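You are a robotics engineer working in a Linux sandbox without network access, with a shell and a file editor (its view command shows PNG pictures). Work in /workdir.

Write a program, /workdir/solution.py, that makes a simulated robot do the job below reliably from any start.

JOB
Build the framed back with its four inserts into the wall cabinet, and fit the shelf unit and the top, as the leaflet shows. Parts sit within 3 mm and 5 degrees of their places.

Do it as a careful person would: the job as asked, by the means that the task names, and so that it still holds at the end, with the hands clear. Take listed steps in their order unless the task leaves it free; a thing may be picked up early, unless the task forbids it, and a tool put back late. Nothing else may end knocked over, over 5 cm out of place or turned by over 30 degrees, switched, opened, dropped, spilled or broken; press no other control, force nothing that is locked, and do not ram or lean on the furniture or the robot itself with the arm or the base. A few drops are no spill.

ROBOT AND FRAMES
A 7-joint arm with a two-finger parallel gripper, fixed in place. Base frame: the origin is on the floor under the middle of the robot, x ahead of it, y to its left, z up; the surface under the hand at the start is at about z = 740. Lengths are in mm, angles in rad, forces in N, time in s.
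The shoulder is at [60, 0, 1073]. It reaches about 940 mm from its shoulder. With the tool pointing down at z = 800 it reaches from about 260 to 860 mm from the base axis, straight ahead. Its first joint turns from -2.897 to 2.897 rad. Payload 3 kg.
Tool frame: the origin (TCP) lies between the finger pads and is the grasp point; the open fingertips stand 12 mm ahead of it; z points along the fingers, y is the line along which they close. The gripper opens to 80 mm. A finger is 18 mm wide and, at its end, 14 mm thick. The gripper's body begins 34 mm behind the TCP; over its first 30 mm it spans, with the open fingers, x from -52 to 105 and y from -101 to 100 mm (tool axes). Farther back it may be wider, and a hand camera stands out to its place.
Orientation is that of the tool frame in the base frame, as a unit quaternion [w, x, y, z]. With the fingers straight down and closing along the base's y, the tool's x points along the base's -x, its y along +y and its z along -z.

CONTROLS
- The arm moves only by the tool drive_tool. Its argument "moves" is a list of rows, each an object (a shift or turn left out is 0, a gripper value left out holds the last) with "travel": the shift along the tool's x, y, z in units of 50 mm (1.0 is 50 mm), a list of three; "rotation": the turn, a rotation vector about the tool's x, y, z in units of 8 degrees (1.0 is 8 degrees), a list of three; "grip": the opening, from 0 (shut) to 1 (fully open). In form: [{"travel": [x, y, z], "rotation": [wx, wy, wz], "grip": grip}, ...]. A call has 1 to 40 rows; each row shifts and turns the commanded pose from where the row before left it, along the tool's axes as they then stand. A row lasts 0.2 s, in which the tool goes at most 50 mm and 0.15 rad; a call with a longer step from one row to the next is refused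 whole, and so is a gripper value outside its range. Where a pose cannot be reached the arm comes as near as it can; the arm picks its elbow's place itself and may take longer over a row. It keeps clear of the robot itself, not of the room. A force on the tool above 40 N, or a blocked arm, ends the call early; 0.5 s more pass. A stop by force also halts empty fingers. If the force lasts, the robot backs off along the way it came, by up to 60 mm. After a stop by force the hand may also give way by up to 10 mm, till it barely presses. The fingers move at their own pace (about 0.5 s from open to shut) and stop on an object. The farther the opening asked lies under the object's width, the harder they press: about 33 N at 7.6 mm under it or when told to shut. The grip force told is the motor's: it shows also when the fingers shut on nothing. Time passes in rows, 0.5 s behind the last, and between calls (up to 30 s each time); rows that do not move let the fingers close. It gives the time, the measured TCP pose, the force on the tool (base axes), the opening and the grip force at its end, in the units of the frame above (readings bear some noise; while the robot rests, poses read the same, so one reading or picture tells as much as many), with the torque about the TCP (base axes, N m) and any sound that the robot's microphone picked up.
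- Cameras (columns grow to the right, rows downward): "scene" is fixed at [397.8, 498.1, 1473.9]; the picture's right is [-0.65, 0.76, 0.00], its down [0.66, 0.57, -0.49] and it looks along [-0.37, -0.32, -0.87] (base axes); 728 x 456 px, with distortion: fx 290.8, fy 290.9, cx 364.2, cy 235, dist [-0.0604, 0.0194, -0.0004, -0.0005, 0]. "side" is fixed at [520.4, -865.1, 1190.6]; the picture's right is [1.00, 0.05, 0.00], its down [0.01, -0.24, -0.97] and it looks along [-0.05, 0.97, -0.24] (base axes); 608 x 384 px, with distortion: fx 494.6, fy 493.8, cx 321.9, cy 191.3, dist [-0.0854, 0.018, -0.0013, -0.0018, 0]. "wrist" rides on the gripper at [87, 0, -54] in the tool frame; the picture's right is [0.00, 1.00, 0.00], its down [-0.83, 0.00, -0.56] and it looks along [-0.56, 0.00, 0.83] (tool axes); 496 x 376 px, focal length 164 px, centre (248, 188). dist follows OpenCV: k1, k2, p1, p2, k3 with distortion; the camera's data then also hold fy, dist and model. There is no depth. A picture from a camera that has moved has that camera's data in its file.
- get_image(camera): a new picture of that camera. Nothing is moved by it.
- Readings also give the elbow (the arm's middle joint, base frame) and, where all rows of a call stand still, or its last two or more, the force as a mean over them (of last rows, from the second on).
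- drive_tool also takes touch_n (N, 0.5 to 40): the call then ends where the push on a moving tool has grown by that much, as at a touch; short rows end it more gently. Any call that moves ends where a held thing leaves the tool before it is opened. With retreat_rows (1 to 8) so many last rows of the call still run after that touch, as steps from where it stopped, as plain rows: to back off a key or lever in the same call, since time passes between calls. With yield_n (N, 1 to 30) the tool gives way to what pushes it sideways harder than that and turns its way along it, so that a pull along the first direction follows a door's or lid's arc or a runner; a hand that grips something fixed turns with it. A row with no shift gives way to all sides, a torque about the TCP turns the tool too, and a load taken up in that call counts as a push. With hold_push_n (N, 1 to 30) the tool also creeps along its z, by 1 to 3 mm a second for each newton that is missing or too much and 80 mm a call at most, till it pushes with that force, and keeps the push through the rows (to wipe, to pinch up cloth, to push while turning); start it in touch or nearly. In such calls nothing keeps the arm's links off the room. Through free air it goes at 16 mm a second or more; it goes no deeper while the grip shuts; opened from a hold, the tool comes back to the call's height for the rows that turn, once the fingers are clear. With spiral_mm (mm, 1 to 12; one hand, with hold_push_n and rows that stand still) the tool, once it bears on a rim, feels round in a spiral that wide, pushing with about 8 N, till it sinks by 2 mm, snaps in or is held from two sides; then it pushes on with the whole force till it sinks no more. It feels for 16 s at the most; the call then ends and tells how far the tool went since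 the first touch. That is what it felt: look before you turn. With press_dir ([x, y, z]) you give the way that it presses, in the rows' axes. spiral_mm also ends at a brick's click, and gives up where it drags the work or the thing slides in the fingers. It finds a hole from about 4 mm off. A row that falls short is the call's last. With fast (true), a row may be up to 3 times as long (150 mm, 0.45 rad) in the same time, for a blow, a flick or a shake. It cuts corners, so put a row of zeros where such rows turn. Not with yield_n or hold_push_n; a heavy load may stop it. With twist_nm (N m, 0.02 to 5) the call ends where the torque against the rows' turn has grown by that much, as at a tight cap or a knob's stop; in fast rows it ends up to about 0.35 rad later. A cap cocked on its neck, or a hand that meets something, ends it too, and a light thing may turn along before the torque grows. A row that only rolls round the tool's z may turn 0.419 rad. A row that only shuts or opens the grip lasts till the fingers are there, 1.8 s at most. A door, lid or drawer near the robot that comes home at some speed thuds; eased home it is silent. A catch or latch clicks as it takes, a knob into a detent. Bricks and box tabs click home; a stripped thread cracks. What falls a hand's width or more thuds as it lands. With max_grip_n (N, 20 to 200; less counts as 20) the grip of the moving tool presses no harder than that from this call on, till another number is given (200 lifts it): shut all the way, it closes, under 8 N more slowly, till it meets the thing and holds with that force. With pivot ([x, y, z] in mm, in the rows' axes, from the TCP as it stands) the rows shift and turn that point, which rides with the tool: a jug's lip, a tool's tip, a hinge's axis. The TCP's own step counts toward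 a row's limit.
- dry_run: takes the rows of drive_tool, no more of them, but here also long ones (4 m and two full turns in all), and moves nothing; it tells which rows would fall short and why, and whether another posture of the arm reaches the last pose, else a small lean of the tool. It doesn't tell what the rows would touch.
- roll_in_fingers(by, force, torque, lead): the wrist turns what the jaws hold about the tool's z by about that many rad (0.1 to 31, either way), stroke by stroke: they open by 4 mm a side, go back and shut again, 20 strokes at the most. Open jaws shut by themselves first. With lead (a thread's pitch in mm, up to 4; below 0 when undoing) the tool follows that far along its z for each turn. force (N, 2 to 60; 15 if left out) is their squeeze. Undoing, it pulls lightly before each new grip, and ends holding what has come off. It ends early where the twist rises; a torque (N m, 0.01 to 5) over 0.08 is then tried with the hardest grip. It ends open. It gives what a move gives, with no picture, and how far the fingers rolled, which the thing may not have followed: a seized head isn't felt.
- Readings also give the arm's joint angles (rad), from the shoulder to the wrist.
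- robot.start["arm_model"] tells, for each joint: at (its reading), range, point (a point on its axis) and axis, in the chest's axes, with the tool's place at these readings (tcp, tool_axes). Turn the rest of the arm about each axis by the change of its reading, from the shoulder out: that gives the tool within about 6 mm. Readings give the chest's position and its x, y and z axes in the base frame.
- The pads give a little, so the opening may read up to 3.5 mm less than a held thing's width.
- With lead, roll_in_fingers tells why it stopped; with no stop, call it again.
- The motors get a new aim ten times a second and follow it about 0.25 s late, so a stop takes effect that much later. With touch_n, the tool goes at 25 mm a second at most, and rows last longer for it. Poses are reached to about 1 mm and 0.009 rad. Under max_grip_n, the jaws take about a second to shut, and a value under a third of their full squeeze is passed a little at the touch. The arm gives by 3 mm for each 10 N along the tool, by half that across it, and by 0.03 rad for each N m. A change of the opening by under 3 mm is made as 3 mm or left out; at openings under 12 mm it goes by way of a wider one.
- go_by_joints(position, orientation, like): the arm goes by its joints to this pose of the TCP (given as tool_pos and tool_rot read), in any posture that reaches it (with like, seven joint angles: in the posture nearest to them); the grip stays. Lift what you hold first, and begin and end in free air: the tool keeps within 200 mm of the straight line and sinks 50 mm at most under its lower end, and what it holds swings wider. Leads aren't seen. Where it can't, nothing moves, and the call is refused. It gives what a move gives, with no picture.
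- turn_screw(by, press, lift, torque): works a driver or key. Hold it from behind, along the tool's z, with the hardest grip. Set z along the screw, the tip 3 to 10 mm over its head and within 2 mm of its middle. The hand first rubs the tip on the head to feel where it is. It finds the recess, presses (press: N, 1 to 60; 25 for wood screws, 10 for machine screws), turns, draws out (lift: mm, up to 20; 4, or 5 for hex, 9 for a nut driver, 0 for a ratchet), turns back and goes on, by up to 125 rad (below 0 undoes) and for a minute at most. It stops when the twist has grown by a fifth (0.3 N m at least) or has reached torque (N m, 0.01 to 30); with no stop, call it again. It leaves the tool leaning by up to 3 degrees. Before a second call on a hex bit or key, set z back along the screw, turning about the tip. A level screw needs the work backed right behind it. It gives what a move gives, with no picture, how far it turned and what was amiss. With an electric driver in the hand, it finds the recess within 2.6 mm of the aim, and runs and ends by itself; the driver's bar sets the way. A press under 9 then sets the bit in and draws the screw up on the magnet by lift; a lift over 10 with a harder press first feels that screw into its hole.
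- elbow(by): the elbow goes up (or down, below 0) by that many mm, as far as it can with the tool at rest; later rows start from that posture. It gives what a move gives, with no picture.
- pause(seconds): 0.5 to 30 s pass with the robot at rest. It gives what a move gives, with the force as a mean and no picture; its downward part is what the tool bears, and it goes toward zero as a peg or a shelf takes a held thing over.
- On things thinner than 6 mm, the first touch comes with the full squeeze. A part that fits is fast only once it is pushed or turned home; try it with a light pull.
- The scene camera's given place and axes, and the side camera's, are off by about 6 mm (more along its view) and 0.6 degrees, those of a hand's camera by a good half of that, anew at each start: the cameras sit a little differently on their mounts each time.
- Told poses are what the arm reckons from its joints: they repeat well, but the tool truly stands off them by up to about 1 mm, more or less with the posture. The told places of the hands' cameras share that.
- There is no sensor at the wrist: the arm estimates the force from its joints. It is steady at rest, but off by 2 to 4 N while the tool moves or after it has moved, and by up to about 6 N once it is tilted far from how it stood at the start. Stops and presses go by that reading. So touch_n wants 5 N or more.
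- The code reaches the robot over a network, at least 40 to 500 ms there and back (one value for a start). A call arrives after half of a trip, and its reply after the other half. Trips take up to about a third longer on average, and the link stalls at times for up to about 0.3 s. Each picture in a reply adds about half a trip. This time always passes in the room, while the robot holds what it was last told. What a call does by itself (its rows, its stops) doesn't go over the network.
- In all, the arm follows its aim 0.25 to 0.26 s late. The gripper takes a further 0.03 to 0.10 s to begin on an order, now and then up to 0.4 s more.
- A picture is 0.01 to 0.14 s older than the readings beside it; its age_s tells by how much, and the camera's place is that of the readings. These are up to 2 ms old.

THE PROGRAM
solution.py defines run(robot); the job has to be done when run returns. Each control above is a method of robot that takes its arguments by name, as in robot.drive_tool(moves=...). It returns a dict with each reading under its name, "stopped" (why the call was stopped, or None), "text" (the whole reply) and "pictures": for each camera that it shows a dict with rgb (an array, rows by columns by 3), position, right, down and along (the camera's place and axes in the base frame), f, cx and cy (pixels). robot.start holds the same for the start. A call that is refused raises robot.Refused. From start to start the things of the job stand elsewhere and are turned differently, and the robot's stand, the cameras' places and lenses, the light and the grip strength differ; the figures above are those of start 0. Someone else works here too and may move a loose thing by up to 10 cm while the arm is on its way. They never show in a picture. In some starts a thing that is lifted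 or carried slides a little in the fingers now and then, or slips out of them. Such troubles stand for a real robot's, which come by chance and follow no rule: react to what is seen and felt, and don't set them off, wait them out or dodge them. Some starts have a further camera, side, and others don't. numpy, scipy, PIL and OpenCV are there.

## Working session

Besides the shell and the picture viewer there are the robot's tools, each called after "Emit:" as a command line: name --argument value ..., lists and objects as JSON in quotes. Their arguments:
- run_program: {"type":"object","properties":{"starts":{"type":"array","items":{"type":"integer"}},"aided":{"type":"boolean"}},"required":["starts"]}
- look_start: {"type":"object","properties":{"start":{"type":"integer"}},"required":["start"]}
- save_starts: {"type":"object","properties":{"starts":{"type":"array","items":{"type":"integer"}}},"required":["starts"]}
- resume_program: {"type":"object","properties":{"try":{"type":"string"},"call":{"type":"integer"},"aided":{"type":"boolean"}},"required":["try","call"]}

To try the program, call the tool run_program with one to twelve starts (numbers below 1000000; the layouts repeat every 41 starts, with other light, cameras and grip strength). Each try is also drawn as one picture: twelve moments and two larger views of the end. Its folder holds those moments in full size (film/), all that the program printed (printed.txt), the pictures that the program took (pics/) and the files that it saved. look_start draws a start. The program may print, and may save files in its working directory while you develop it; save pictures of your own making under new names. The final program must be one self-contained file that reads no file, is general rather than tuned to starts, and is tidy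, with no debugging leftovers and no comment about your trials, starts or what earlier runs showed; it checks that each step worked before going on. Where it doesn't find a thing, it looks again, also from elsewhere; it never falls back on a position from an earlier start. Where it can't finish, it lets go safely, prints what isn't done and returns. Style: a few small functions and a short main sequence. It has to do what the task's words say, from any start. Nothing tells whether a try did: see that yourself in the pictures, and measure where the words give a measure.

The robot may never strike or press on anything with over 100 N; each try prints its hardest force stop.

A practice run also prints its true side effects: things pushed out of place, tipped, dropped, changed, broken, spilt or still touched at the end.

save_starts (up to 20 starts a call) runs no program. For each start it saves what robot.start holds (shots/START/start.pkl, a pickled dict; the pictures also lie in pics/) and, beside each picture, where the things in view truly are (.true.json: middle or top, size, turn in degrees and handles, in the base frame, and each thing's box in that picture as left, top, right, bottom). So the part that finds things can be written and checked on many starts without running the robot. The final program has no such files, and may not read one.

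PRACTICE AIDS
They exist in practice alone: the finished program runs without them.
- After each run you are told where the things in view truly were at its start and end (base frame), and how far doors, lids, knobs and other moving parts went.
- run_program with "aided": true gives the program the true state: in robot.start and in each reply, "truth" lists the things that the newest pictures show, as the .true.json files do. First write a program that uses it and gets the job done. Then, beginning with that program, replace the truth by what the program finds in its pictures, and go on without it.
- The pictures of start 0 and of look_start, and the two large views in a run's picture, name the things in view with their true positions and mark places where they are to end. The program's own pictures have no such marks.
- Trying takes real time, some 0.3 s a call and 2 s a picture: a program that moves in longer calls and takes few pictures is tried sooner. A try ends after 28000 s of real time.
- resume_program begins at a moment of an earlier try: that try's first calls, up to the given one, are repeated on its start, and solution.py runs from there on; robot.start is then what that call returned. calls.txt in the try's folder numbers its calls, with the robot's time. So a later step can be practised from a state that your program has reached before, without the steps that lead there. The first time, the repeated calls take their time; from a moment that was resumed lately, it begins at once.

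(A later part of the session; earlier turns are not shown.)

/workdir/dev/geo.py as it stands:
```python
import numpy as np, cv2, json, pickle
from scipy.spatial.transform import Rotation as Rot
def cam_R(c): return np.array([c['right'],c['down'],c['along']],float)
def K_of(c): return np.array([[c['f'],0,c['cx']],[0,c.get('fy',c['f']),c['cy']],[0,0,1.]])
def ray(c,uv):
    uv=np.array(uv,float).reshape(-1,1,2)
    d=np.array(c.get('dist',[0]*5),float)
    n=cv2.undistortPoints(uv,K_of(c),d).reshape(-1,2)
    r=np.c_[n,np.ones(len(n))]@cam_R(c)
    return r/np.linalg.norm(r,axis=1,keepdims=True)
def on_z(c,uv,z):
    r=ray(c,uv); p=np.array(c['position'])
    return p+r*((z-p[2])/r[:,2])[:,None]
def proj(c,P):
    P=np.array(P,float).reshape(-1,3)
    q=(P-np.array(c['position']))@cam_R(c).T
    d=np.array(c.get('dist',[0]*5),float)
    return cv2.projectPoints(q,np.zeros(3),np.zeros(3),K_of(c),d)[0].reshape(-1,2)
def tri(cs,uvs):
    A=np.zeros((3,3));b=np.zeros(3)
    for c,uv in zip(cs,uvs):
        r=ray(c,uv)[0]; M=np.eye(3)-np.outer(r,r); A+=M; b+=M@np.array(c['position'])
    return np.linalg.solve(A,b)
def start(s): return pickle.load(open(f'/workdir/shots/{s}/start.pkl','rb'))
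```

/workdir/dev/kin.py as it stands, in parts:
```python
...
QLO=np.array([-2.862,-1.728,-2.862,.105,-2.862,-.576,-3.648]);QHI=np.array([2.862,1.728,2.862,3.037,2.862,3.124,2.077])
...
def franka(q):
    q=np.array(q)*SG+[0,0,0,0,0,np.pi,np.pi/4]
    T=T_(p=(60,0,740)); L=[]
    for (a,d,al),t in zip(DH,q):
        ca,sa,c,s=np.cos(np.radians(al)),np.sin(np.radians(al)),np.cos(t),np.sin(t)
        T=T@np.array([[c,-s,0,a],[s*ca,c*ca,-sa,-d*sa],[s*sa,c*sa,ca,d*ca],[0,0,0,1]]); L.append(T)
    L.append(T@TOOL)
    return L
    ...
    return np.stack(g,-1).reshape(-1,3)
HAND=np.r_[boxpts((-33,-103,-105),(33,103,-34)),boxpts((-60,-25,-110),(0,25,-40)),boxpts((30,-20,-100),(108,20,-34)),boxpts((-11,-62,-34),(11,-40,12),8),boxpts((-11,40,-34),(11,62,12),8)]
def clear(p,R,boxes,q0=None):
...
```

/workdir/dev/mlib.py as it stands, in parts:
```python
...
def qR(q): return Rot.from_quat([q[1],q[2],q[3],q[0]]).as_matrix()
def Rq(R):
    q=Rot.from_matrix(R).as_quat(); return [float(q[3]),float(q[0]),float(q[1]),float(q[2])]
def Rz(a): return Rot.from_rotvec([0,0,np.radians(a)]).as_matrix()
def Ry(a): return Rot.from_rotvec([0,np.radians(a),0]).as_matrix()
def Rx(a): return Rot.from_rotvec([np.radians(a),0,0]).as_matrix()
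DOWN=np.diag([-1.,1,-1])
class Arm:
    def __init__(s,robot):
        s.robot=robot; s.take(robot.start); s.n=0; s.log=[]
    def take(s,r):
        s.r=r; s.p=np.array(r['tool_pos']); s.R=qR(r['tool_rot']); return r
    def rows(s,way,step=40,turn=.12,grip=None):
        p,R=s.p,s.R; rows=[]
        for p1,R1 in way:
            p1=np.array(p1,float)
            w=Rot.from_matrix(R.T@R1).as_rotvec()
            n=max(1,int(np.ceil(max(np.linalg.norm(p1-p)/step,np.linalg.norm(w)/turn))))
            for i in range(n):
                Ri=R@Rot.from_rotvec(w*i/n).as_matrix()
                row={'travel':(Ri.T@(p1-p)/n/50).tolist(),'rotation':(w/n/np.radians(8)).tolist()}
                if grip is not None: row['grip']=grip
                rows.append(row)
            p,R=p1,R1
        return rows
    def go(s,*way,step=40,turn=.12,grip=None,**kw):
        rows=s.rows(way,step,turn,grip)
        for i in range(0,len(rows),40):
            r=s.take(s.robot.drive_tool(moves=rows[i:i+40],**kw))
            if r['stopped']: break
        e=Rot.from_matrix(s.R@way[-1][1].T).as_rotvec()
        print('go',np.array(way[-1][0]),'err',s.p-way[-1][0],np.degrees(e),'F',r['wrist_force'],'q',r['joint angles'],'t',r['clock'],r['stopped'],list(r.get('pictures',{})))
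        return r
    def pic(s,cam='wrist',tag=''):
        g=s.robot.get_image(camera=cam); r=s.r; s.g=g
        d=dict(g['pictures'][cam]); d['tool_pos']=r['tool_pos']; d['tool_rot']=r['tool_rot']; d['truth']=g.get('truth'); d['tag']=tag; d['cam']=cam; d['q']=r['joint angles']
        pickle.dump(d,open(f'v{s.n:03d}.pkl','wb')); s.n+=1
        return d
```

View /workdir/tmp/a.png

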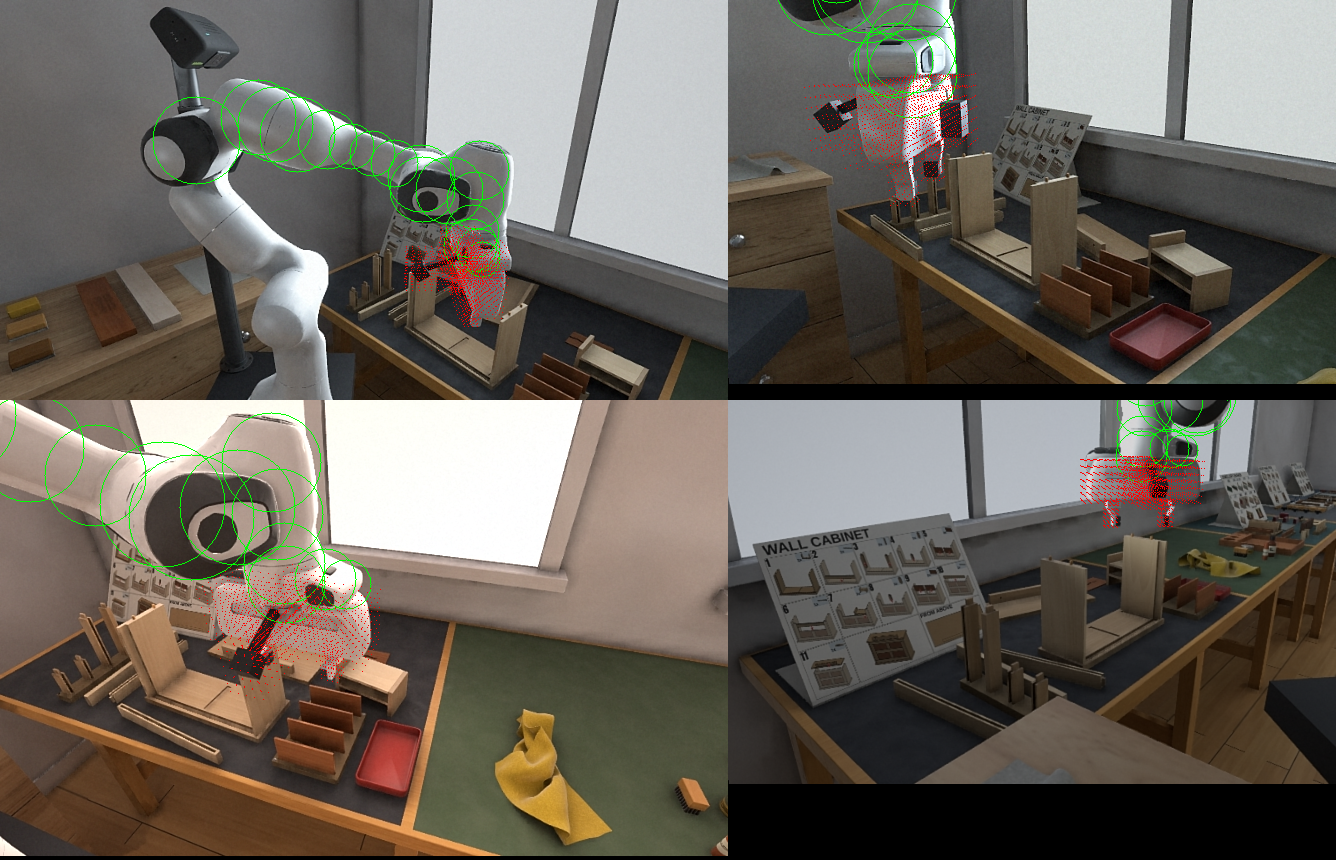

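```bash
cd /workdir/dev; sed -i 's/boxpts((-60,-25,-110),(0,25,-40))/boxpts((-58,-50,-110),(0,50,-40))/' kin.py
python3 - <<'EOF'
s=open('mlib.py').read()
s=s.replace("s.robot=robot; s.take(robot.start); s.n=0; s.log=[]","s.robot=robot; s.take(robot.start); s.n=0; s.log=[]; s.cp,s.cR=s.p,s.R")
s=s.replace("p,R=s.p,s.R; rows=[]","p,R=s.cp,s.cR; rows=[]")
s=s.replace("        e=Rot.from_matrix(s.R@way","        s.cp,s.cR=(s.p,s.R) if r['stopped'] else (np.array(way[-1][0],float),way[-1][1])\n        e=Rot.from_matrix(s.R@way")
s=s.replace("def take(s,r):\n        s.r=r; s.p=np.array(r['tool_pos']); s.R=qR(r['tool_rot']); return r","""def take(s,r):
        s.r=r; s.p=np.array(r['tool_pos']); s.R=franka(r['joint angles'])[-1][:3,:3]; return r
    def jgo(s,p,R,like):
        r=s.take(s.robot.go_by_joints(position=[float(x) for x in p],orientation=Rq(R),like=[float(x) for x in like]))
        s.cp,s.cR=np.array(p,float),R
        print('jgo',np.array(p),'err',s.p-p,np.degrees(Rot.from_matrix(s.R@R.T).as_rotvec()),'q',r['joint angles'],np.array(like),'t',r['clock'],r['stopped'])""")
s=s.replace("d['truth']=g.get('truth')","d['truth']=g.get('truth'); d['cp']=s.cp; d['cR']=s.cR")
s="import sys; sys.path.insert(0,'/workdir/dev')\nfrom kin import *\n"+s
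open('mlib.py','w').write(s)
EOF
cat > plan2.py <<'EOF'
from mlib import *
import json
TH=json.load(open('/workdir/shots/1/pics/000_scene.true.json'))['things']
boxes=[]
for t in TH:
    c=np.array(t['centre']);R=Rz(t['yaw']);h=np.array(t['size'])/2
    if 'carcass' in t['name']:
        boxes+= [(c+R@[0,0,-100],R,np.array([160,60,7])),(c+R@[146,0,0],R,np.array([7,56,107])),(c+R@[-146,0,0],R,np.array([7,56,107]))]
    else: boxes.append((c,R,h))
boxes.append((np.array([335,884,873.]),Rz(44)@Ry(30),np.array([15,215,155])))
CAM=np.array([86,0,-53.])
views=[]
def F(i): t=TH[i]; return np.array(t['centre'])*[1,1,0]+[0,0,740],t['yaw']
def add(tag,i,cam,yaw,tilt=0,roll=0):
    o,y=F(i); R=Rz(y+yaw)@Ry(-tilt)@Rx(roll)@DOWN
    p=o+Rz(y)@cam-R@CAM
    for up in range(0,70,10):
        m,q=clear(p+[0,0,up],R,boxes)
        if m>13: break
    else: print('no',tag,cam,yaw,m); return
    p=p+[0,0,up]
    hi=np.array([p[0],p[1],1060]); 
    for s in np.linspace(0,1,10):
        m2,q=clear(p+(hi-p)*s,R,boxes,q)
        if m2<12: print('nopath',tag,cam,yaw,m2); return
    if min((q-QLO).min(),(QHI-q).min())<.1: print('lim',tag,cam,yaw); return
    views.append((tag,p,R,hi,q)); print(len(views)-1,tag,cam,yaw,tilt,up,round(m))
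for yaw in (90,180,0,20,135):
    d=Rz(yaw)@[-110,0,0]; add('carc',0,[d[0],d[1],330],yaw)
add('side',0,[146,-30,295],90); add('side',0,[-146,-30,295],90)
add('side',0,[100,-40,290],0); add('side',0,[-100,-40,290],180)
add('side',0,[146,-110,270],90,15); add('side',0,[-146,-110,270],90,15)
add('in',0,[-95,-45,110],0); add('in',0,[95,-45,110],180); add('in',0,[20,-45,170],0); add('in',0,[-20,-45,170],180)
add('in',0,[0,-10,100],90); add('in',0,[0,-90,100],90); add('in',0,[0,-130,110],90,20);add('in',0,[-30,-100,130],60);add('in',0,[30,-100,130],120)
add('out',0,[260,-130,150],135); add('out',0,[-260,-130,150],45)
for i in (1,3,2):
    for x in (-125,0,125): add('rail%d'%i,i,[x,0,115],0)
    add('rail%d'%i,i,[-200,0,110],0); add('rail%d'%i,i,[-190,-30,110],30); add('rail%d'%i,i,[-120,-60,110],90); add('rail%d'%i,i,[-120,60,110],-90)
for i in (4,6,5,7):
    z=TH[i]['foot_top_z'][1]-740; s=90 if i==4 else -90
    add('st%d'%i,i,[0,0,z+85],-s); 
    for cam,yaw in (([70,0,z+60],180),([-70,0,z+60],0)):
        if i==4: cam=[-cam[0],cam[1],cam[2]]; yaw+=180
        add('st%d'%i,i,cam,yaw,15)
add('rack',5,[0,-90,120],90,10); add('rack',7,[130,20,140],180,10);add('rack',7,[-130,20,140],0,10)
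add('ins',11,[0,-90,130],90); add('ins',10,[0,0,160],90); add('ins',10,[120,25,140],180)
for yaw in (0,60,-60,90,-90):
    d=Rz(yaw)@[-130,0,0]; add('shelf',12,[d[0],d[1],190],yaw)
add('shelf',12,[0,0,200],0); add('shelf',12,[0,-150,130],90,15); add('shelf',12,[0,150,130],-90,15)
for yaw in (0,-90,-45,45):
    d=Rz(yaw)@[-110,0,0]; add('top',13,[d[0],d[1],200],yaw)
add('top',13,[-190,40,120],0)
pickle.dump(views,open('views.pkl','wb'))
EOF
python3 plan2.py
cat > ../solution.py <<'EOF'
import sys; sys.path.insert(0,'/workdir/dev')
from mlib import *
def run(robot):
    a=Arm(robot)
    for tag,p,R,hi,q in pickle.load(open('/workdir/dev/views.pkl','rb')):
        a.jgo(hi+[0,0,30],R,q)
        a.go((p,R)); a.pic(tag=tag)
        a.go((hi+[0,0,30],R))
EOF
```

```text
0 carc [np.float64(-2.4424906541753444e-14), np.float64(-110.0), 330] 90 0 0 92
1 carc [np.float64(110.0), np.float64(-1.3471114790620885e-14), 330] 180 0 0 97
2 carc [np.float64(-110.0), np.float64(0.0), 330] 0 0 0 97
3 carc [np.float64(-103.36618828644991), np.float64(-37.622215765823555), 330] 20 0 0 97
4 carc [np.float64(77.78174593052022), np.float64(-77.78174593052024), 330] 135 0 0 87
5 side [146, -30, 295] 90 0 0 37
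6 side [-146, -30, 295] 90 0 0 37
7 side [100, -40, 290] 0 0 0 25
8 side [-100, -40, 290] 180 0 0 25
9 side [146, -110, 270] 90 15 0 35
10 side [-146, -110, 270] 90 15 0 35
11 in [-95, -45, 110] 0 0 0 22
12 in [95, -45, 110] 180 0 0 22
no in [20, -45, 170] 0 -2.042810365310288e-14
no in [-20, -45, 170] 180 2.6645352591003757e-14
13 in [0, -10, 100] 90 0 0 15
14 in [0, -90, 100] 90 0 0 21
15 in [0, -130, 110] 90 20 0 36
16 in [-30, -100, 130] 60 0 0 20
17 in [30, -100, 130] 120 0 0 20
no out [260, -130, 150] 135 -6.608489510638553
no out [-260, -130, 150] 45 -6.608489510638639
no rail1 [-125, 0, 115] 0 11.527361104276288
18 rail1 [0, 0, 115] 0 0 0 22
no rail1 [125, 0, 115] 0 -1.2399968185781578
no rail1 [-200, 0, 110] 0 -10.399801710675824
no rail1 [-190, -30, 110] 30 -6.087003968573785
no rail1 [-120, -60, 110] 90 -5.330599041903636
no rail1 [-120, 60, 110] -90 -29.543945650301023
no rail3 [-125, 0, 115] 0 -4.694913472366775
19 rail3 [0, 0, 115] 0 0 0 20
nopath rail3 [125, 0, 115] 0 -999
no rail3 [-200, 0, 110] 0 0.7766682028456229
no rail3 [-190, -30, 110] 30 12.413045608153354
20 rail3 [-120, -60, 110] 90 0 10 22
no rail3 [-120, 60, 110] -90 -999
no rail2 [-125, 0, 115] 0 -4.025433477678051
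no rail2 [0, 0, 115] 0 11.648118143689844
nopath rail2 [125, 0, 115] 0 -999
21 rail2 [-200, 0, 110] 0 0 60 20
22 rail2 [-190, -30, 110] 30 0 60 20
no rail2 [-120, -60, 110] 90 -2.6595762447062827
no rail2 [-120, 60, 110] -90 -999
23 st4 [0, 0, 256.0] -90 0 0 36
24 st4 [-70, 0, 231.0] 360 15 0 17
no st4 [70, 0, 231.0] 180 -999
25 st6 [0, 0, 256.0] 90 0 0 66
26 st6 [70, 0, 231.0] 180 15 0 17
no st6 [-70, 0, 231.0] 0 -999
27 st5 [0, 0, 170.0] 90 0 40 20
28 st5 [70, 0, 145.0] 180 15 50 19
no st5 [-70, 0, 145.0] 0 -999
29 st7 [0, 0, 170.0] 90 0 40 20
no st7 [70, 0, 145.0] 180 2.5762887763714453
no st7 [-70, 0, 145.0] 0 -999
30 rack [0, -90, 120] 90 10 0 27
no rack [130, 20, 140] 180 9.893623190651876
no rack [-130, 20, 140] 0 -999
no ins [0, -90, 130] 90 1.125580009732742
no ins [0, 0, 160] 90 12.211242522356919
31 ins [120, 25, 140] 180 0 10 17
32 shelf [np.float64(-130.0), np.float64(0.0), 190] 0 0 0 29
33 shelf [np.float64(-65.00000000000003), np.float64(-112.58330249197702), 190] 60 0 0 29
34 shelf [np.float64(-65.00000000000003), np.float64(112.58330249197702), 190] -60 0 0 29
35 shelf [np.float64(-2.886579864025407e-14), np.float64(-130.0), 190] 90 0 0 29
36 shelf [np.float64(-2.886579864025407e-14), np.float64(130.0), 190] -90 0 0 29
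nopath shelf [0, 0, 200] 0 -999
37 shelf [0, -150, 130] 90 15 20 16
38 shelf [0, 150, 130] -90 15 20 16
39 top [np.float64(-110.0), np.float64(0.0), 200] 0 0 0 95
40 top [np.float64(-2.4424906541753444e-14), np.float64(110.0), 200] -90 0 0 97
41 top [np.float64(-77.78174593052022), np.float64(77.78174593052023), 200] -45 0 0 97
42 top [np.float64(-77.78174593052022), np.float64(-77.78174593052023), 200] 45 0 0 97
no top [-190, 40, 120] 0 9.82356196705722
```

Emit:
run_program --starts '[1]' --aided true

```text
start 1: the program ran to its end; ended at 281 s after 172 calls; force stops 0; side effects: none; picture: runs/007_start1/film.png
truly, at the start (base frame, mm): wall cabinet carcass middle [329.0, 315.0, 847.0], turned -38.0 degrees; long rail middle [286.0, 548.0, 755.0], turned 48.0 degrees; long rail middle [172.0, 603.0, 755.0], turned 48.0 degrees; tenoned rail middle [219.0, 574.0, 754.0], turned 45.0 degrees; long stile middle [119.0, 617.0, 828.0], turned 135.0 degrees; short muntin middle [42.0, 540.0, 785.0], turned -45.0 degrees; long stile middle [157.0, 655.0, 828.0], turned -45.0 degrees; short muntin middle [81.0, 578.0, 785.0], turned -45.0 degrees; cherry insert middle [588.0, 204.0, 777.0], turned -45.0 degrees; cherry insert middle [553.0, 168.0, 777.0], turned -45.0 degrees; cherry insert middle [518.0, 133.0, 777.0], turned -45.0 degrees; cherry insert middle [482.0, 98.0, 777.0], turned -45.0 degrees; shelf unit middle [733.0, 236.0, 788.0], turned 13.0 degrees; cabinet top board middle [554.0, 486.0, 759.0], turned 83.0 degrees
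truly, at the end (base frame, mm): wall cabinet carcass middle [329.0, 315.0, 847.0], turned -38.0 degrees; long rail middle [286.0, 548.0, 755.0], turned 48.0 degrees; long rail middle [172.0, 603.0, 755.0], turned 48.0 degrees; tenoned rail middle [219.0, 574.0, 754.0], turned 45.0 degrees; long stile middle [119.0, 617.0, 828.0], turned 135.0 degrees; short muntin middle [42.0, 540.0, 785.0], turned -45.0 degrees; long stile middle [157.0, 655.0, 828.0], turned -45.0 degrees; short muntin middle [81.0, 578.0, 785.0], turned -45.0 degrees; cherry insert middle [588.0, 204.0, 777.0], turned -45.0 degrees; cherry insert middle [553.0, 168.0, 777.0], turned -45.0 degrees; cherry insert middle [518.0, 133.0, 777.0], turned -45.0 degrees; cherry insert middle [482.0, 98.0, 777.0], turned -45.0 degrees; shelf unit middle [733.0, 236.0, 788.0], turned 13.0 degrees; cabinet top board middle [554.0, 486.0, 759.0], turned 83.0 degrees; split insert middle [742.0, 358.0, 742.0], turned -45.0 degrees
3  287.85 1090.  ] err [-0.33  0.55 -0.4 ] [-0.06 -0.04 -0.04] q [0.548, 0.63, -0.105, 1.115, -0.195, 1.463, 1.833] [ 0.48  0.63 -0.    1.19 -0.26  1.4   1.88] t 250.0 None
go [721.03 287.85 861.06] err [ 0.57  1.05 -0.16] [-0.08 -0.06  0.09] F [-0.4, -0.9, 0.5] q [0.518, 0.822, -0.07, 1.379, -0.241, 1.018, 1.946] t 251.8 None []
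go [ 721.03  287.85 1090.  ] err [-0.43  0.05 -0.7 ] [0.   0.08 0.1 ] F [-0.2, -0.5, 0.4] q [0.531, 0.627, -0.08, 1.119, -0.208, 1.463, 1.836] t 253.8 None []
jgo [ 551.08  462.18 1090.  ] err [-0.08  0.52 -0.2 ] [-0.08  0.02  0.17] q [0.733, 0.389, 0.028, 1.489, -0.012, 1.265, -0.689] [ 0.76  0.4   0.    1.55  0.    1.19 -0.69] t 258.0 None
go [551.08 462.18 887.  ] err [ 0.02  0.02 -0.8 ] [-0.17 -0.05  0.07] F [-0.2, -0.6, 0.5] q [0.749, 0.595, 0.007, 1.707, -0.009, 0.841, -0.689] t 259.9 None []
go [ 551.08  462.18 1090.  ] err [-0.68  0.42 -0.7 ] [-0.17  0.01  0.15] F [-1.4, -1.0, -0.5] q [0.728, 0.386, 0.035, 1.494, -0.016, 1.264, -0.686] t 261.9 None []
jgo [ 530.18  488.92 1090.  ] err [ 0.32 -0.02 -0.1 ] [-0.24 -0.01  0.11] q [0.85, 0.403, -0.054, 1.468, 0.019, 1.274, 0.915] [0.8  0.41 0.   1.53 0.   1.2  0.93] t 264.9 None
go [530.18 488.92 887.  ] err [0.42 0.48 0.4 ] [-0.15 -0.07  0.07] F [0.0, -0.5, -0.8] q [0.834, 0.607, -0.035, 1.684, 0.023, 0.852, 0.911] t 266.7 None []
go [ 530.18  488.92 1090.  ] err [ 0.02  0.08 -0.6 ] [-0.19 -0.09  0.18] F [-0.3, -0.5, -0.4] q [0.827, 0.401, -0.026, 1.47, 0.007, 1.272, 0.92] t 268.6 None []
jgo [ 535.09  471.22 1090.  ] err [-0.69  0.38 -0.5 ] [ 0.   -0.13 -0.17] q [0.771, 0.367, 0.014, 1.522, -0.007, 1.251, 0.126] [ 0.78  0.38 -0.    1.58  0.    1.18  0.12] t 270.5 None
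go [535.09 471.22 887.  ] err [ 0.01  0.38 -0.6 ] [-0.03 -0.1  -0.02] F [-1.9, -1.0, 1.3] q [0.757, 0.581, 0.028, 1.731, -0.023, 0.829, 0.133] t 272.4 None []
go [ 535.09  471.22 1090.  ] err [-0.39  0.68  0.4 ] [ 0.03 -0.22  0.  ] F [-1.3, 0.0, -0.3] q [0.742, 0.368, 0.049, 1.518, -0.021, 1.253, 0.131] t 274.6 None []
jgo [ 568.78  467.09 1090.  ] err [-0.28  0.21 -0.3 ] [-0.1   0.13  0.01] q [0.702, 0.449, 0.054, 1.396, -0.024, 1.3, -1.477] [ 0.74  0.46 -0.    1.46  0.    1.22 -1.49] t 277.5 None
go [568.78 467.09 887.  ] err [0.32 0.01 0.6 ] [-0.05  0.03 -0.11] F [-1.0, -1.1, -0.1] q [0.716, 0.642, 0.033, 1.621, -0.026, 0.88, -1.473] t 279.3 None []
go [ 568.78  467.09 1090.  ] err [-0.68  0.01 -0.1 ] [-0.19  0.17 -0.13] F [-0.6, -0.8, -0.9] q [0.691, 0.449, 0.068, 1.398, -0.031, 1.3, -1.471] t 281.3 None []
```

```bash
cd /workdir/dev; cat > sheet.py <<'EOF'
import sys,pickle,numpy as np
from PIL import Image,ImageDraw
def sheet(ims,labels=None,cols=3,out='/workdir/tmp/a.png',scale=1):
    ims=[Image.fromarray(i) if isinstance(i,np.ndarray) else i for i in ims]
    if scale!=1: ims=[i.resize((int(i.width*scale),int(i.height*scale)),Image.BICUBIC) for i in ims]
    W=max(i.width for i in ims);H=max(i.height for i in ims)
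    o=Image.new('RGB',(W*min(cols,len(ims)),H*((len(ims)+cols-1)//cols)))
    for k,i in enumerate(ims):
        o.paste(i,(k%cols*W,k//cols*H))
        if labels: ImageDraw.Draw(o).text((k%cols*W+3,k//cols*H+3),str(labels[k]),fill=(255,255,0),font_size=16)
    o.save(out)
def V(run,i):
    import glob
    return pickle.load(open(glob.glob(f'/workdir/runs/{run:03d}_*/v{i:03d}.pkl')[0],'rb'))
if __name__=='__main__':
    run=int(sys.argv[1]); ids=[int(x) for x in sys.argv[4:]]
    sheet([V(run,i)['rgb'][:310] for i in ids],ids,int(sys.argv[2]),scale=float(sys.argv[3]))
EOF
python3 sheet.py 7 3 1.2 0 2 5 6 7 8 11 12 13
```

```text
(no output)
```

View /workdir/tmp/a.png

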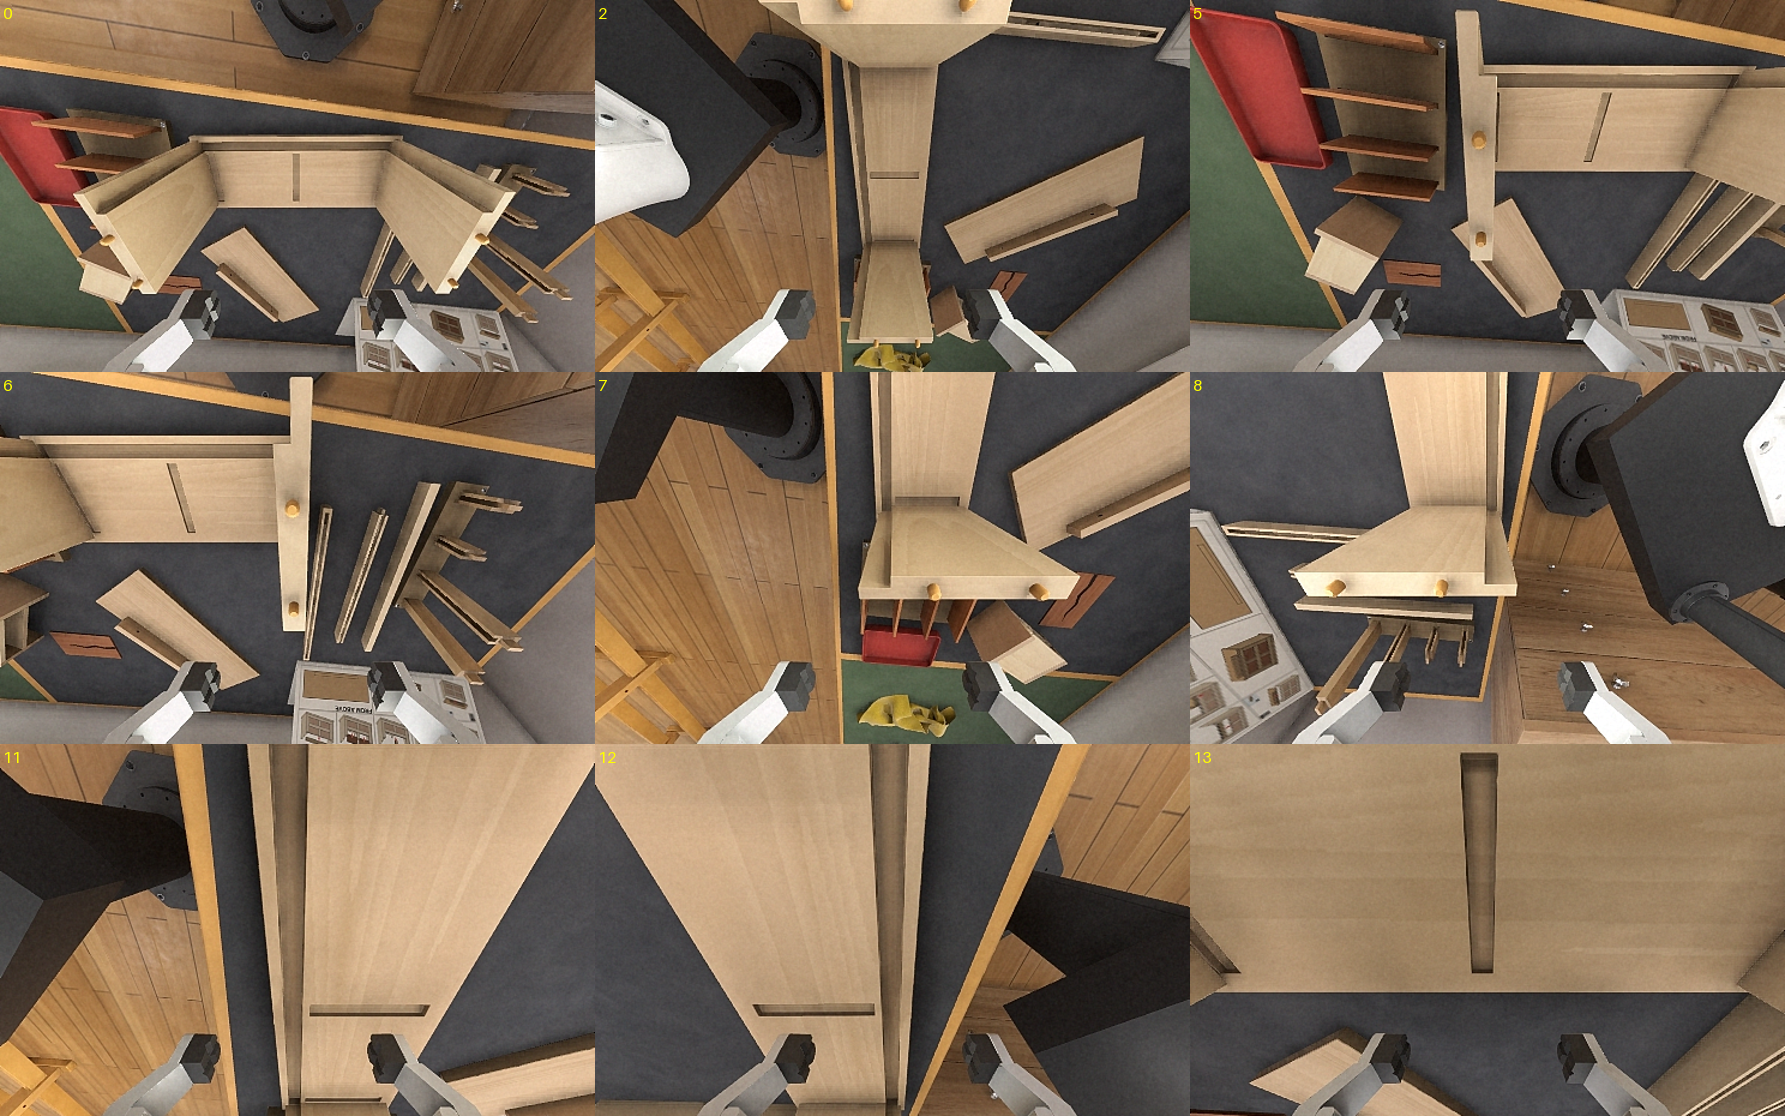

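```bash
cd /workdir/dev; python3 sheet.py 7 3 1.2 18 19 20 22 23 24 25 26 27 30 31 37; cp ../tmp/a.png ../tmp/b.png; python3 sheet.py 7 3 1.2 32 35 38 39 40 15
```

```text
(no output)
```

View /workdir/tmp/b.png

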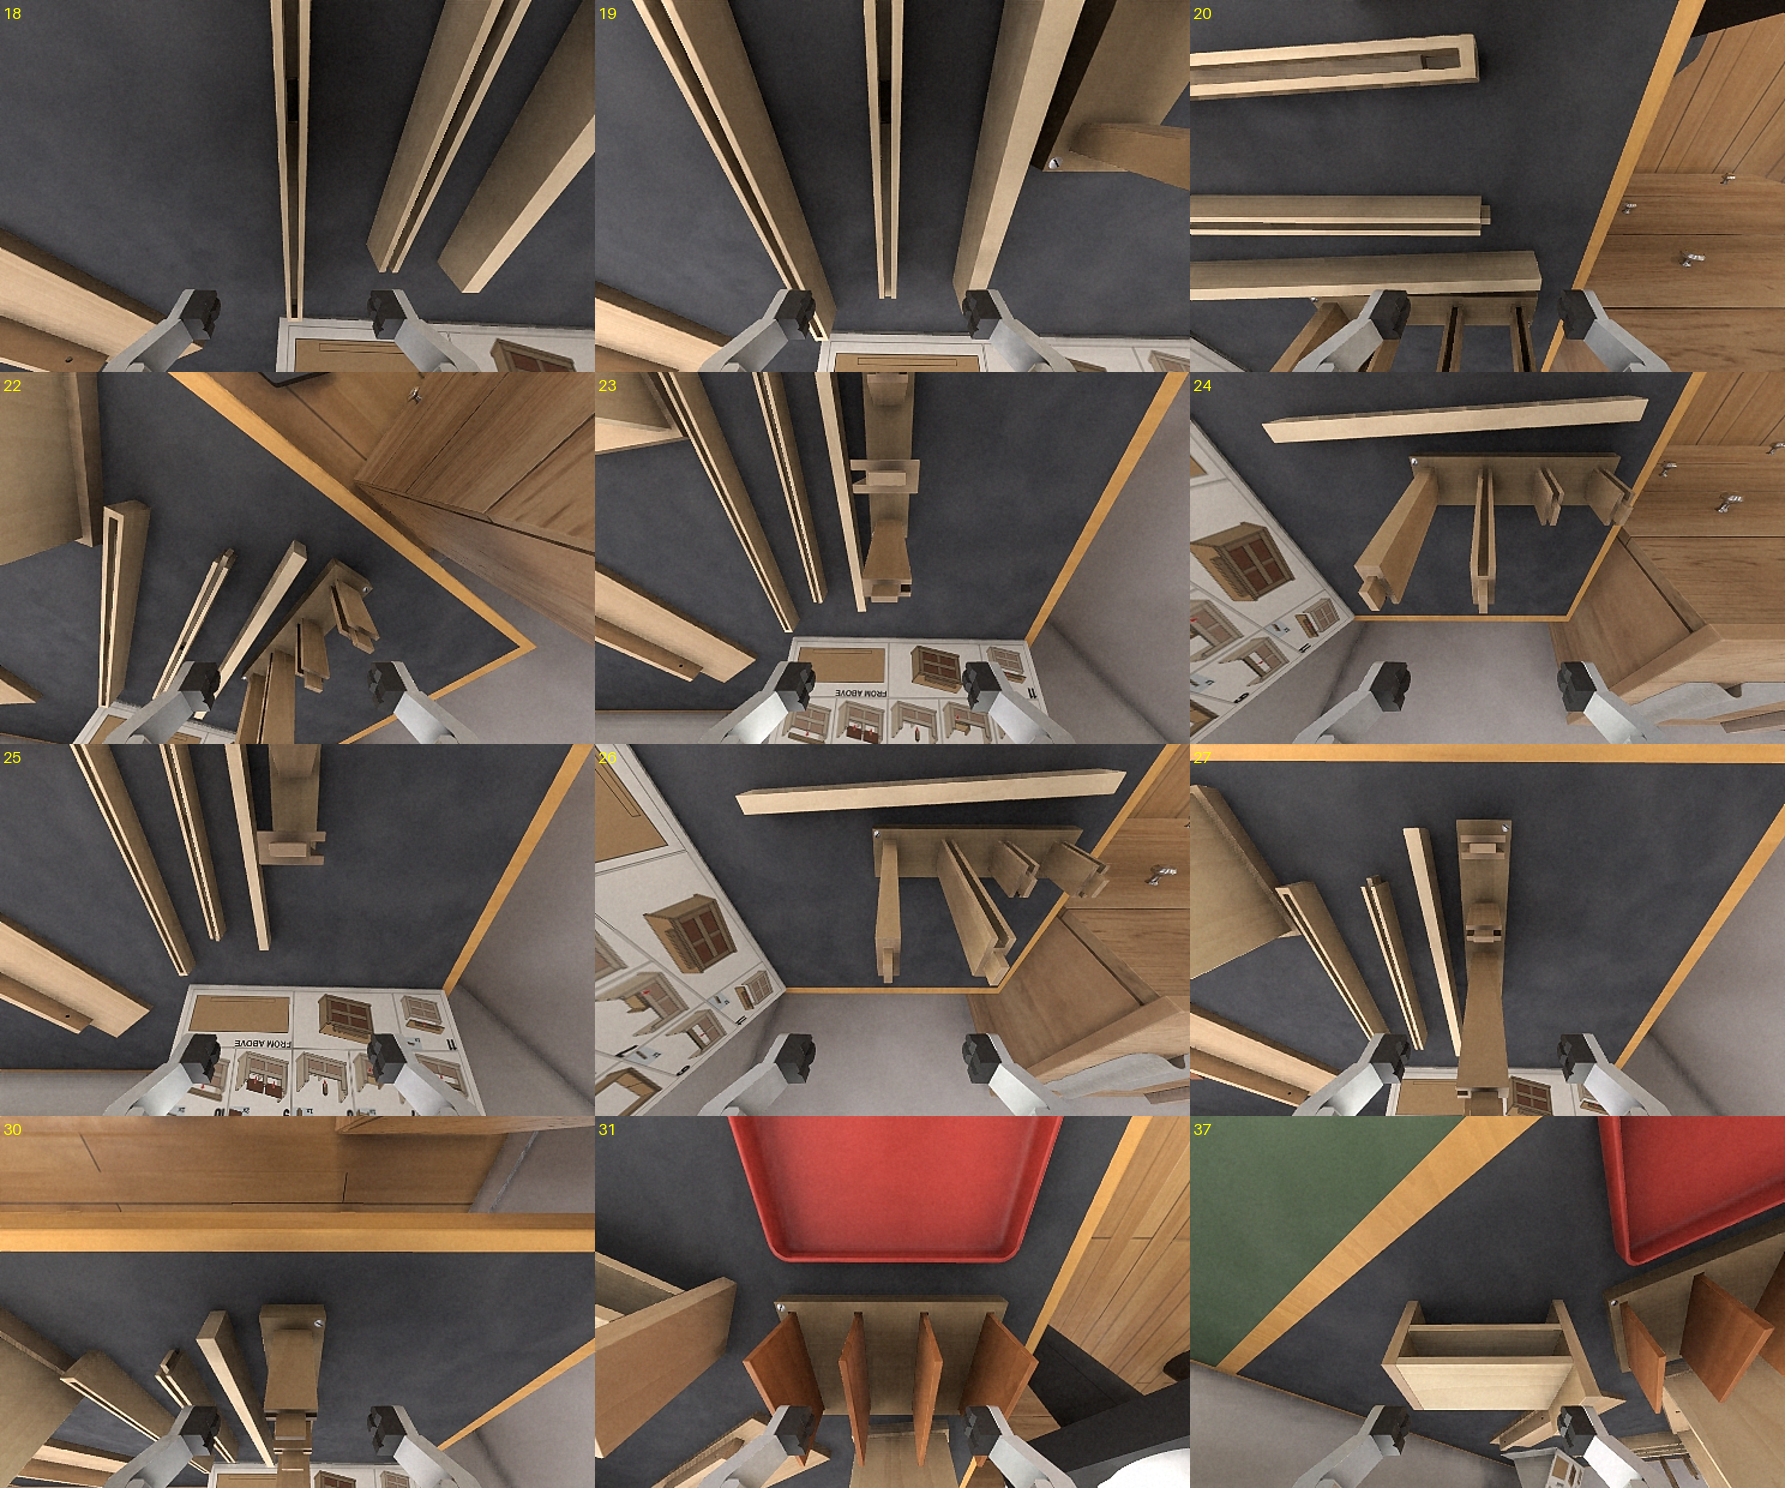

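View /workdir/tmp/a.png

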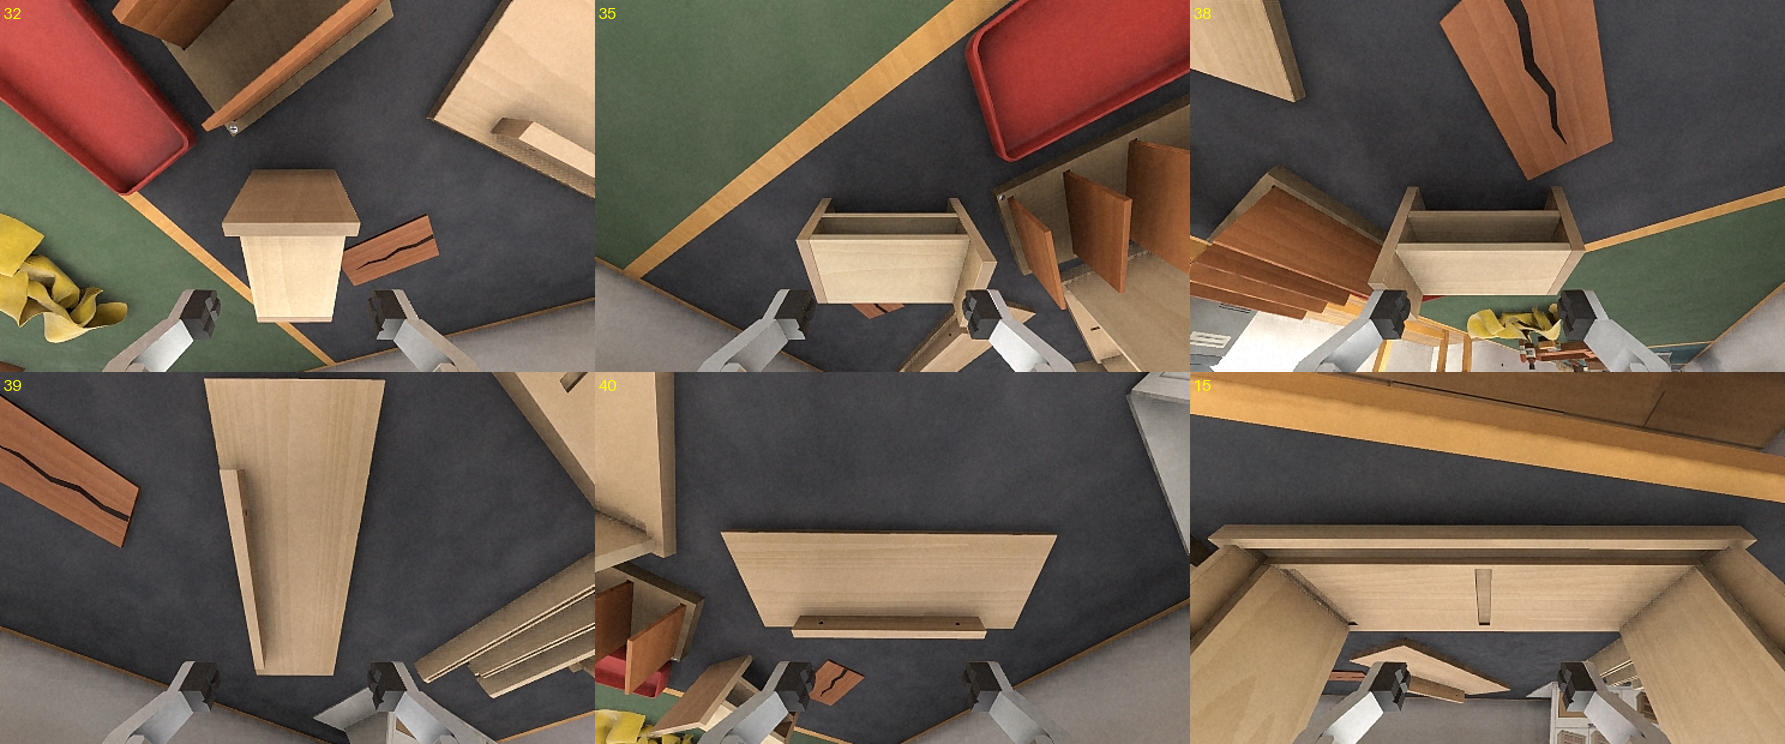

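```bash
cd /workdir/dev; cat > t1.py <<'EOF'
from geo import *; from kin import *; from sheet import V
np.set_printoptions(suppress=True,precision=2,linewidth=160)
L=[]
for i in range(43):
    c=V(7,i); T=franka(c['q'])[-1]; R=T[:3,:3]
    Rn=np.array([[0,1,0],[-.827,0,-.5622],[-.5622,0,.827]])
    q=c['tool_rot']; Rq=Rot.from_quat([q[1],q[2],q[3],q[0]]).as_matrix()
    L.append(np.r_[R.T@(c['position']-np.array(c['tool_pos'])),np.degrees(Rot.from_matrix(Rn.T@cam_R(c)@R).as_rotvec()),np.degrees(Rot.from_matrix(Rn.T@cam_R(c)@Rq).as_rotvec()),T[:3,3]-c['tool_pos'],np.array(c['tool_pos'])-c['cp'],np.degrees(Rot.from_matrix(R@c['cR'].T).as_rotvec())])
L=np.array(L);print(L.mean(0));print(L.std(0)); print(np.abs(L[:,-6:]).max(0))
def loc(P,o,y): return (P-[o[0],o[1],740])@Rot.from_euler('z',y,degrees=True).as_matrix()
def T2(i,a,j,b):
    f=lambda k,u:((u[0]%595)/1.2,(u[1]%372)/1.2)
    return loc(tri([V(7,i),V(7,j)],[f(i,a),f(j,b)]),(329,315),-38)
print('side+ back outer',T2(5,(1456,10),7,(858,597)))
print('side+ rabbet corner',T2(5,(1481,75),7,(891,588)))
print('side+ inner back',T2(5,(1497,75),7,(891,576)))
print('side+ front outer',T2(5,(1471,260),7,(1072,598)))
print('side+ front inner',T2(5,(1492,260),7,(1080,577)))
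print('dowel',T2(5,(1479,141),7,(934,594)),T2(5,(1481,240),7,(1041,594)))
print('dado',T2(11,(309,1005),12,(875,1016)),T2(11,(430,1005),12,(760,1016)),T2(11,(309,1016),12,(875,1005)))
for i,u in ((11,(248,745)),(11,(270,745)),(11,(307,745)),(11,(594,785)),(13,(1400,992)),(13,(1461,753)),(13,(1497,753)),(13,(1472,972)),(13,(1240,972))):
  print(i,u,loc(on_z(V(7,i),[((u[0]%595)/1.2,(u[1]%372)/1.2)],754),(329,315),-38))
EOF
python3 t1.py
```

```text
[ 86.53  -0.85 -52.4    0.01  -0.03  -0.     0.02  -0.03   0.01   0.     0.06  -0.03   0.07   0.15   0.13  -0.04  -0.02   0.02]
[0.99 0.81 0.35 0.07 0.05 0.07 0.07 0.06 0.05 0.38 0.36 0.36 0.31 0.41 0.5  0.12 0.13 0.13]
[0.81 1.05 1.7  0.24 0.29 0.36]
side+ back outer [158.21 -55.1  203.31]
side+ rabbet corner [150.31 -37.86 207.51]
side+ inner back [144.57 -37.91 205.91]
side+ front outer [157.84  54.39 205.82]
side+ front inner [145.08  51.88 207.13]
dowel [151.36 -17.15 211.8 ] [151.29  32.47 212.43]
dado [ -3.07 -35.07  17.1 ] [-2.24 43.19 16.58] [  7.15 -35.17  17.14]
11 (248, 745) [[-118.81  -61.33   14.  ]]
11 (270, 745) [[-118.81  -54.06   14.  ]]
11 (307, 745) [[-118.81  -41.84   14.  ]]
11 (594, 785) [[-109.14   60.82   14.  ]]
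13 (1400, 992) [[50.72 62.63 14.  ]]
13 (1461, 753) [[  9.31 -31.15  14.  ]]
13 (1497, 753) [[ -1.49 -31.17  14.  ]]
13 (1472, 972) [[ 9.37 48.79 14.  ]]
13 (1240, 972) [[131.52  48.98  14.  ]]
```

```bash
cd /workdir/dev; cat > t1.py <<'EOF'
from geo import *; from kin import *; from sheet import V
np.set_printoptions(suppress=True,precision=2,linewidth=160)
A=[];b=[]
for i in range(43):
    c=V(7,i); T=franka(c['q'])[-1]; R=T[:3,:3]
    d=c['position']-np.array(c['tool_pos'])
    A.append(np.c_[R,np.eye(3)]); b.append(d)
    if i%3==0: print(i,np.array(c['tool_pos']),R[:,0],R.T@d,d-R@[87,0,-54])
A=np.vstack(A);b=np.hstack(b); x=np.linalg.lstsq(A,b,rcond=None)[0]; print(x,(A@x-b).reshape(-1,3).std(0))
EOF
python3 t1.py
```

```text
0 [ 314.5  296.  1017.2] [-0.62 -0.78  0.  ] [ 86.11  -1.24 -52.49] [ 1.52 -0.08 -1.51]
3 [ 306.2  322.4 1017. ] [-0.95  0.31 -0.  ] [ 85.12   0.07 -52.23] [ 1.82 -0.51 -1.77]
6 [248.4 449.4 982.4] [-0.62 -0.79  0.  ] [ 86.25  -1.63 -52.56] [ 1.74 -0.42 -1.44]
9 [436.1 214.8 981.1] [-0.59 -0.76 -0.26] [ 86.35  -1.18 -52.44] [ 1.57  0.09 -1.34]
12 [308.8 274.  797.4] [ 0.79 -0.62  0.  ] [ 88.08  -0.2  -52.09] [ 0.97 -0.51 -1.91]
15 [310.4 291.3 829.1] [-0.58 -0.74 -0.34] [ 86.57  -1.38 -52.38] [ 1.68 -0.09 -1.37]
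18 [344.1 612.4 802.6] [-0.67 -0.74 -0.  ] [ 86.51  -1.69 -52.5 ] [ 1.59 -0.76 -1.5 ]
21 [ 95.7 518.5 857.3] [-0.67 -0.75 -0.  ] [ 85.52  -1.46 -51.15] [ 2.08  0.13 -2.85]
24 [ 99.9 635.7 942.8] [ 0.68 -0.68 -0.26] [ 88.37  -0.73 -52.68] [ 1.21 -0.18 -1.63]
27 [102.3 600.4 897.6] [-0.71 -0.71 -0.  ] [ 85.98  -1.46 -52.12] [ 1.75 -0.31 -1.88]
30 [ 44.6 543.7 822.4] [-0.7  -0.69 -0.18] [ 86.2   -2.03 -52.18] [ 2.22 -0.66 -1.64]
33 [720.  194.4 876.9] [-0.29 -0.96  0.  ] [ 86.76  -1.42 -51.84] [ 1.42 -0.18 -2.16]
36 [722.9 278.9 876.1] [-0.23  0.97 -0.  ] [ 85.6    1.42 -52.79] [ 1.7  -1.05 -1.21]
39 [551.1 462.2 886.2] [-0.12 -0.99  0.  ] [ 86.93  -1.35 -52.55] [ 1.35 -0.1  -1.45]
42 [569.1 467.1 887.6] [ 0.61 -0.79  0.  ] [ 87.57  -0.76 -52.17] [ 0.95  0.02 -1.83]
[ 86.58  -0.01 -53.97   1.37  -0.54  -1.6 ] [0.23 0.22 0.34]
```

```bash
cd /workdir; cat > solution.py <<'EOF'
import sys; sys.path.insert(0,'/workdir/dev')
from mlib import *
def run(robot):
    a=Arm(robot)
    Rn=np.array([[0,1,0],[-.827,0,-.5622],[-.5622,0,.827]])
    def show(tag,pic=False):
        s=f"{tag:8s} e {a.p-a.cp} r {np.degrees(Rot.from_matrix(a.R@a.cR.T).as_rotvec())} F {a.r['wrist_force']} T {a.r['torque']} t {a.r['clock']}"
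        if pic:
            c=robot.get_image(camera='wrist')['pictures']['wrist']; C=np.array([c['right'],c['down'],c['along']])
            s+=f" cam {c['position']-a.p-a.R@[86.6,0,-54]} {np.degrees(Rot.from_matrix(C.T@Rn@a.R.T).as_rotvec())}"
        print(s)
    def go(p,R,**k):
        rows=a.rows([(p,R)],k.pop('step',40),.12); a.take(robot.drive_tool(moves=rows+[{}]*k.pop('z',0),**k)); a.cp,a.cR=np.array(p,float),R
    for p,y in (([400,300,1050],-40),([330,450,1030],60),([500,200,1050],130)):
        go(p,Rz(y)@DOWN); show('arrive',True)
        for i in range(3): a.take(robot.pause(seconds=.5)); show('pause',i!=1)
    p=np.array([400,300,1050.]);R=Rz(-40)@DOWN
    go(p,R,z=4); show('z4')
    for i in range(8): go(a.cp+[0,.2,0],R,z=2); show('y+.2')
    for i in range(6): go(a.cp+[0,-.2,0],R,z=2); show('y-.2')
    for i in range(6): go(a.cp,Rz(.1)@a.cR,z=2); show('rz+.1')
    for i in range(6): go(a.cp,Rx(.1)@a.cR,z=2); show('rx+.1')
    for i in range(6): go(a.cp+[0,0,-3],a.cR,step=1); show('z-3')
    for i in range(4): go(a.cp+[0,0,-10],a.cR,step=2,touch_n=6); show('z-10t')
    for i in range(3): a.take(robot.drive_tool(moves=[{}])); show('still')
    print(robot.dry_run(moves=[{'travel':[-12,0,0]}])['text'])
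    print([m for m in dir(robot) if not m.startswith('_')])
EOF
```

```text
(no output)
```

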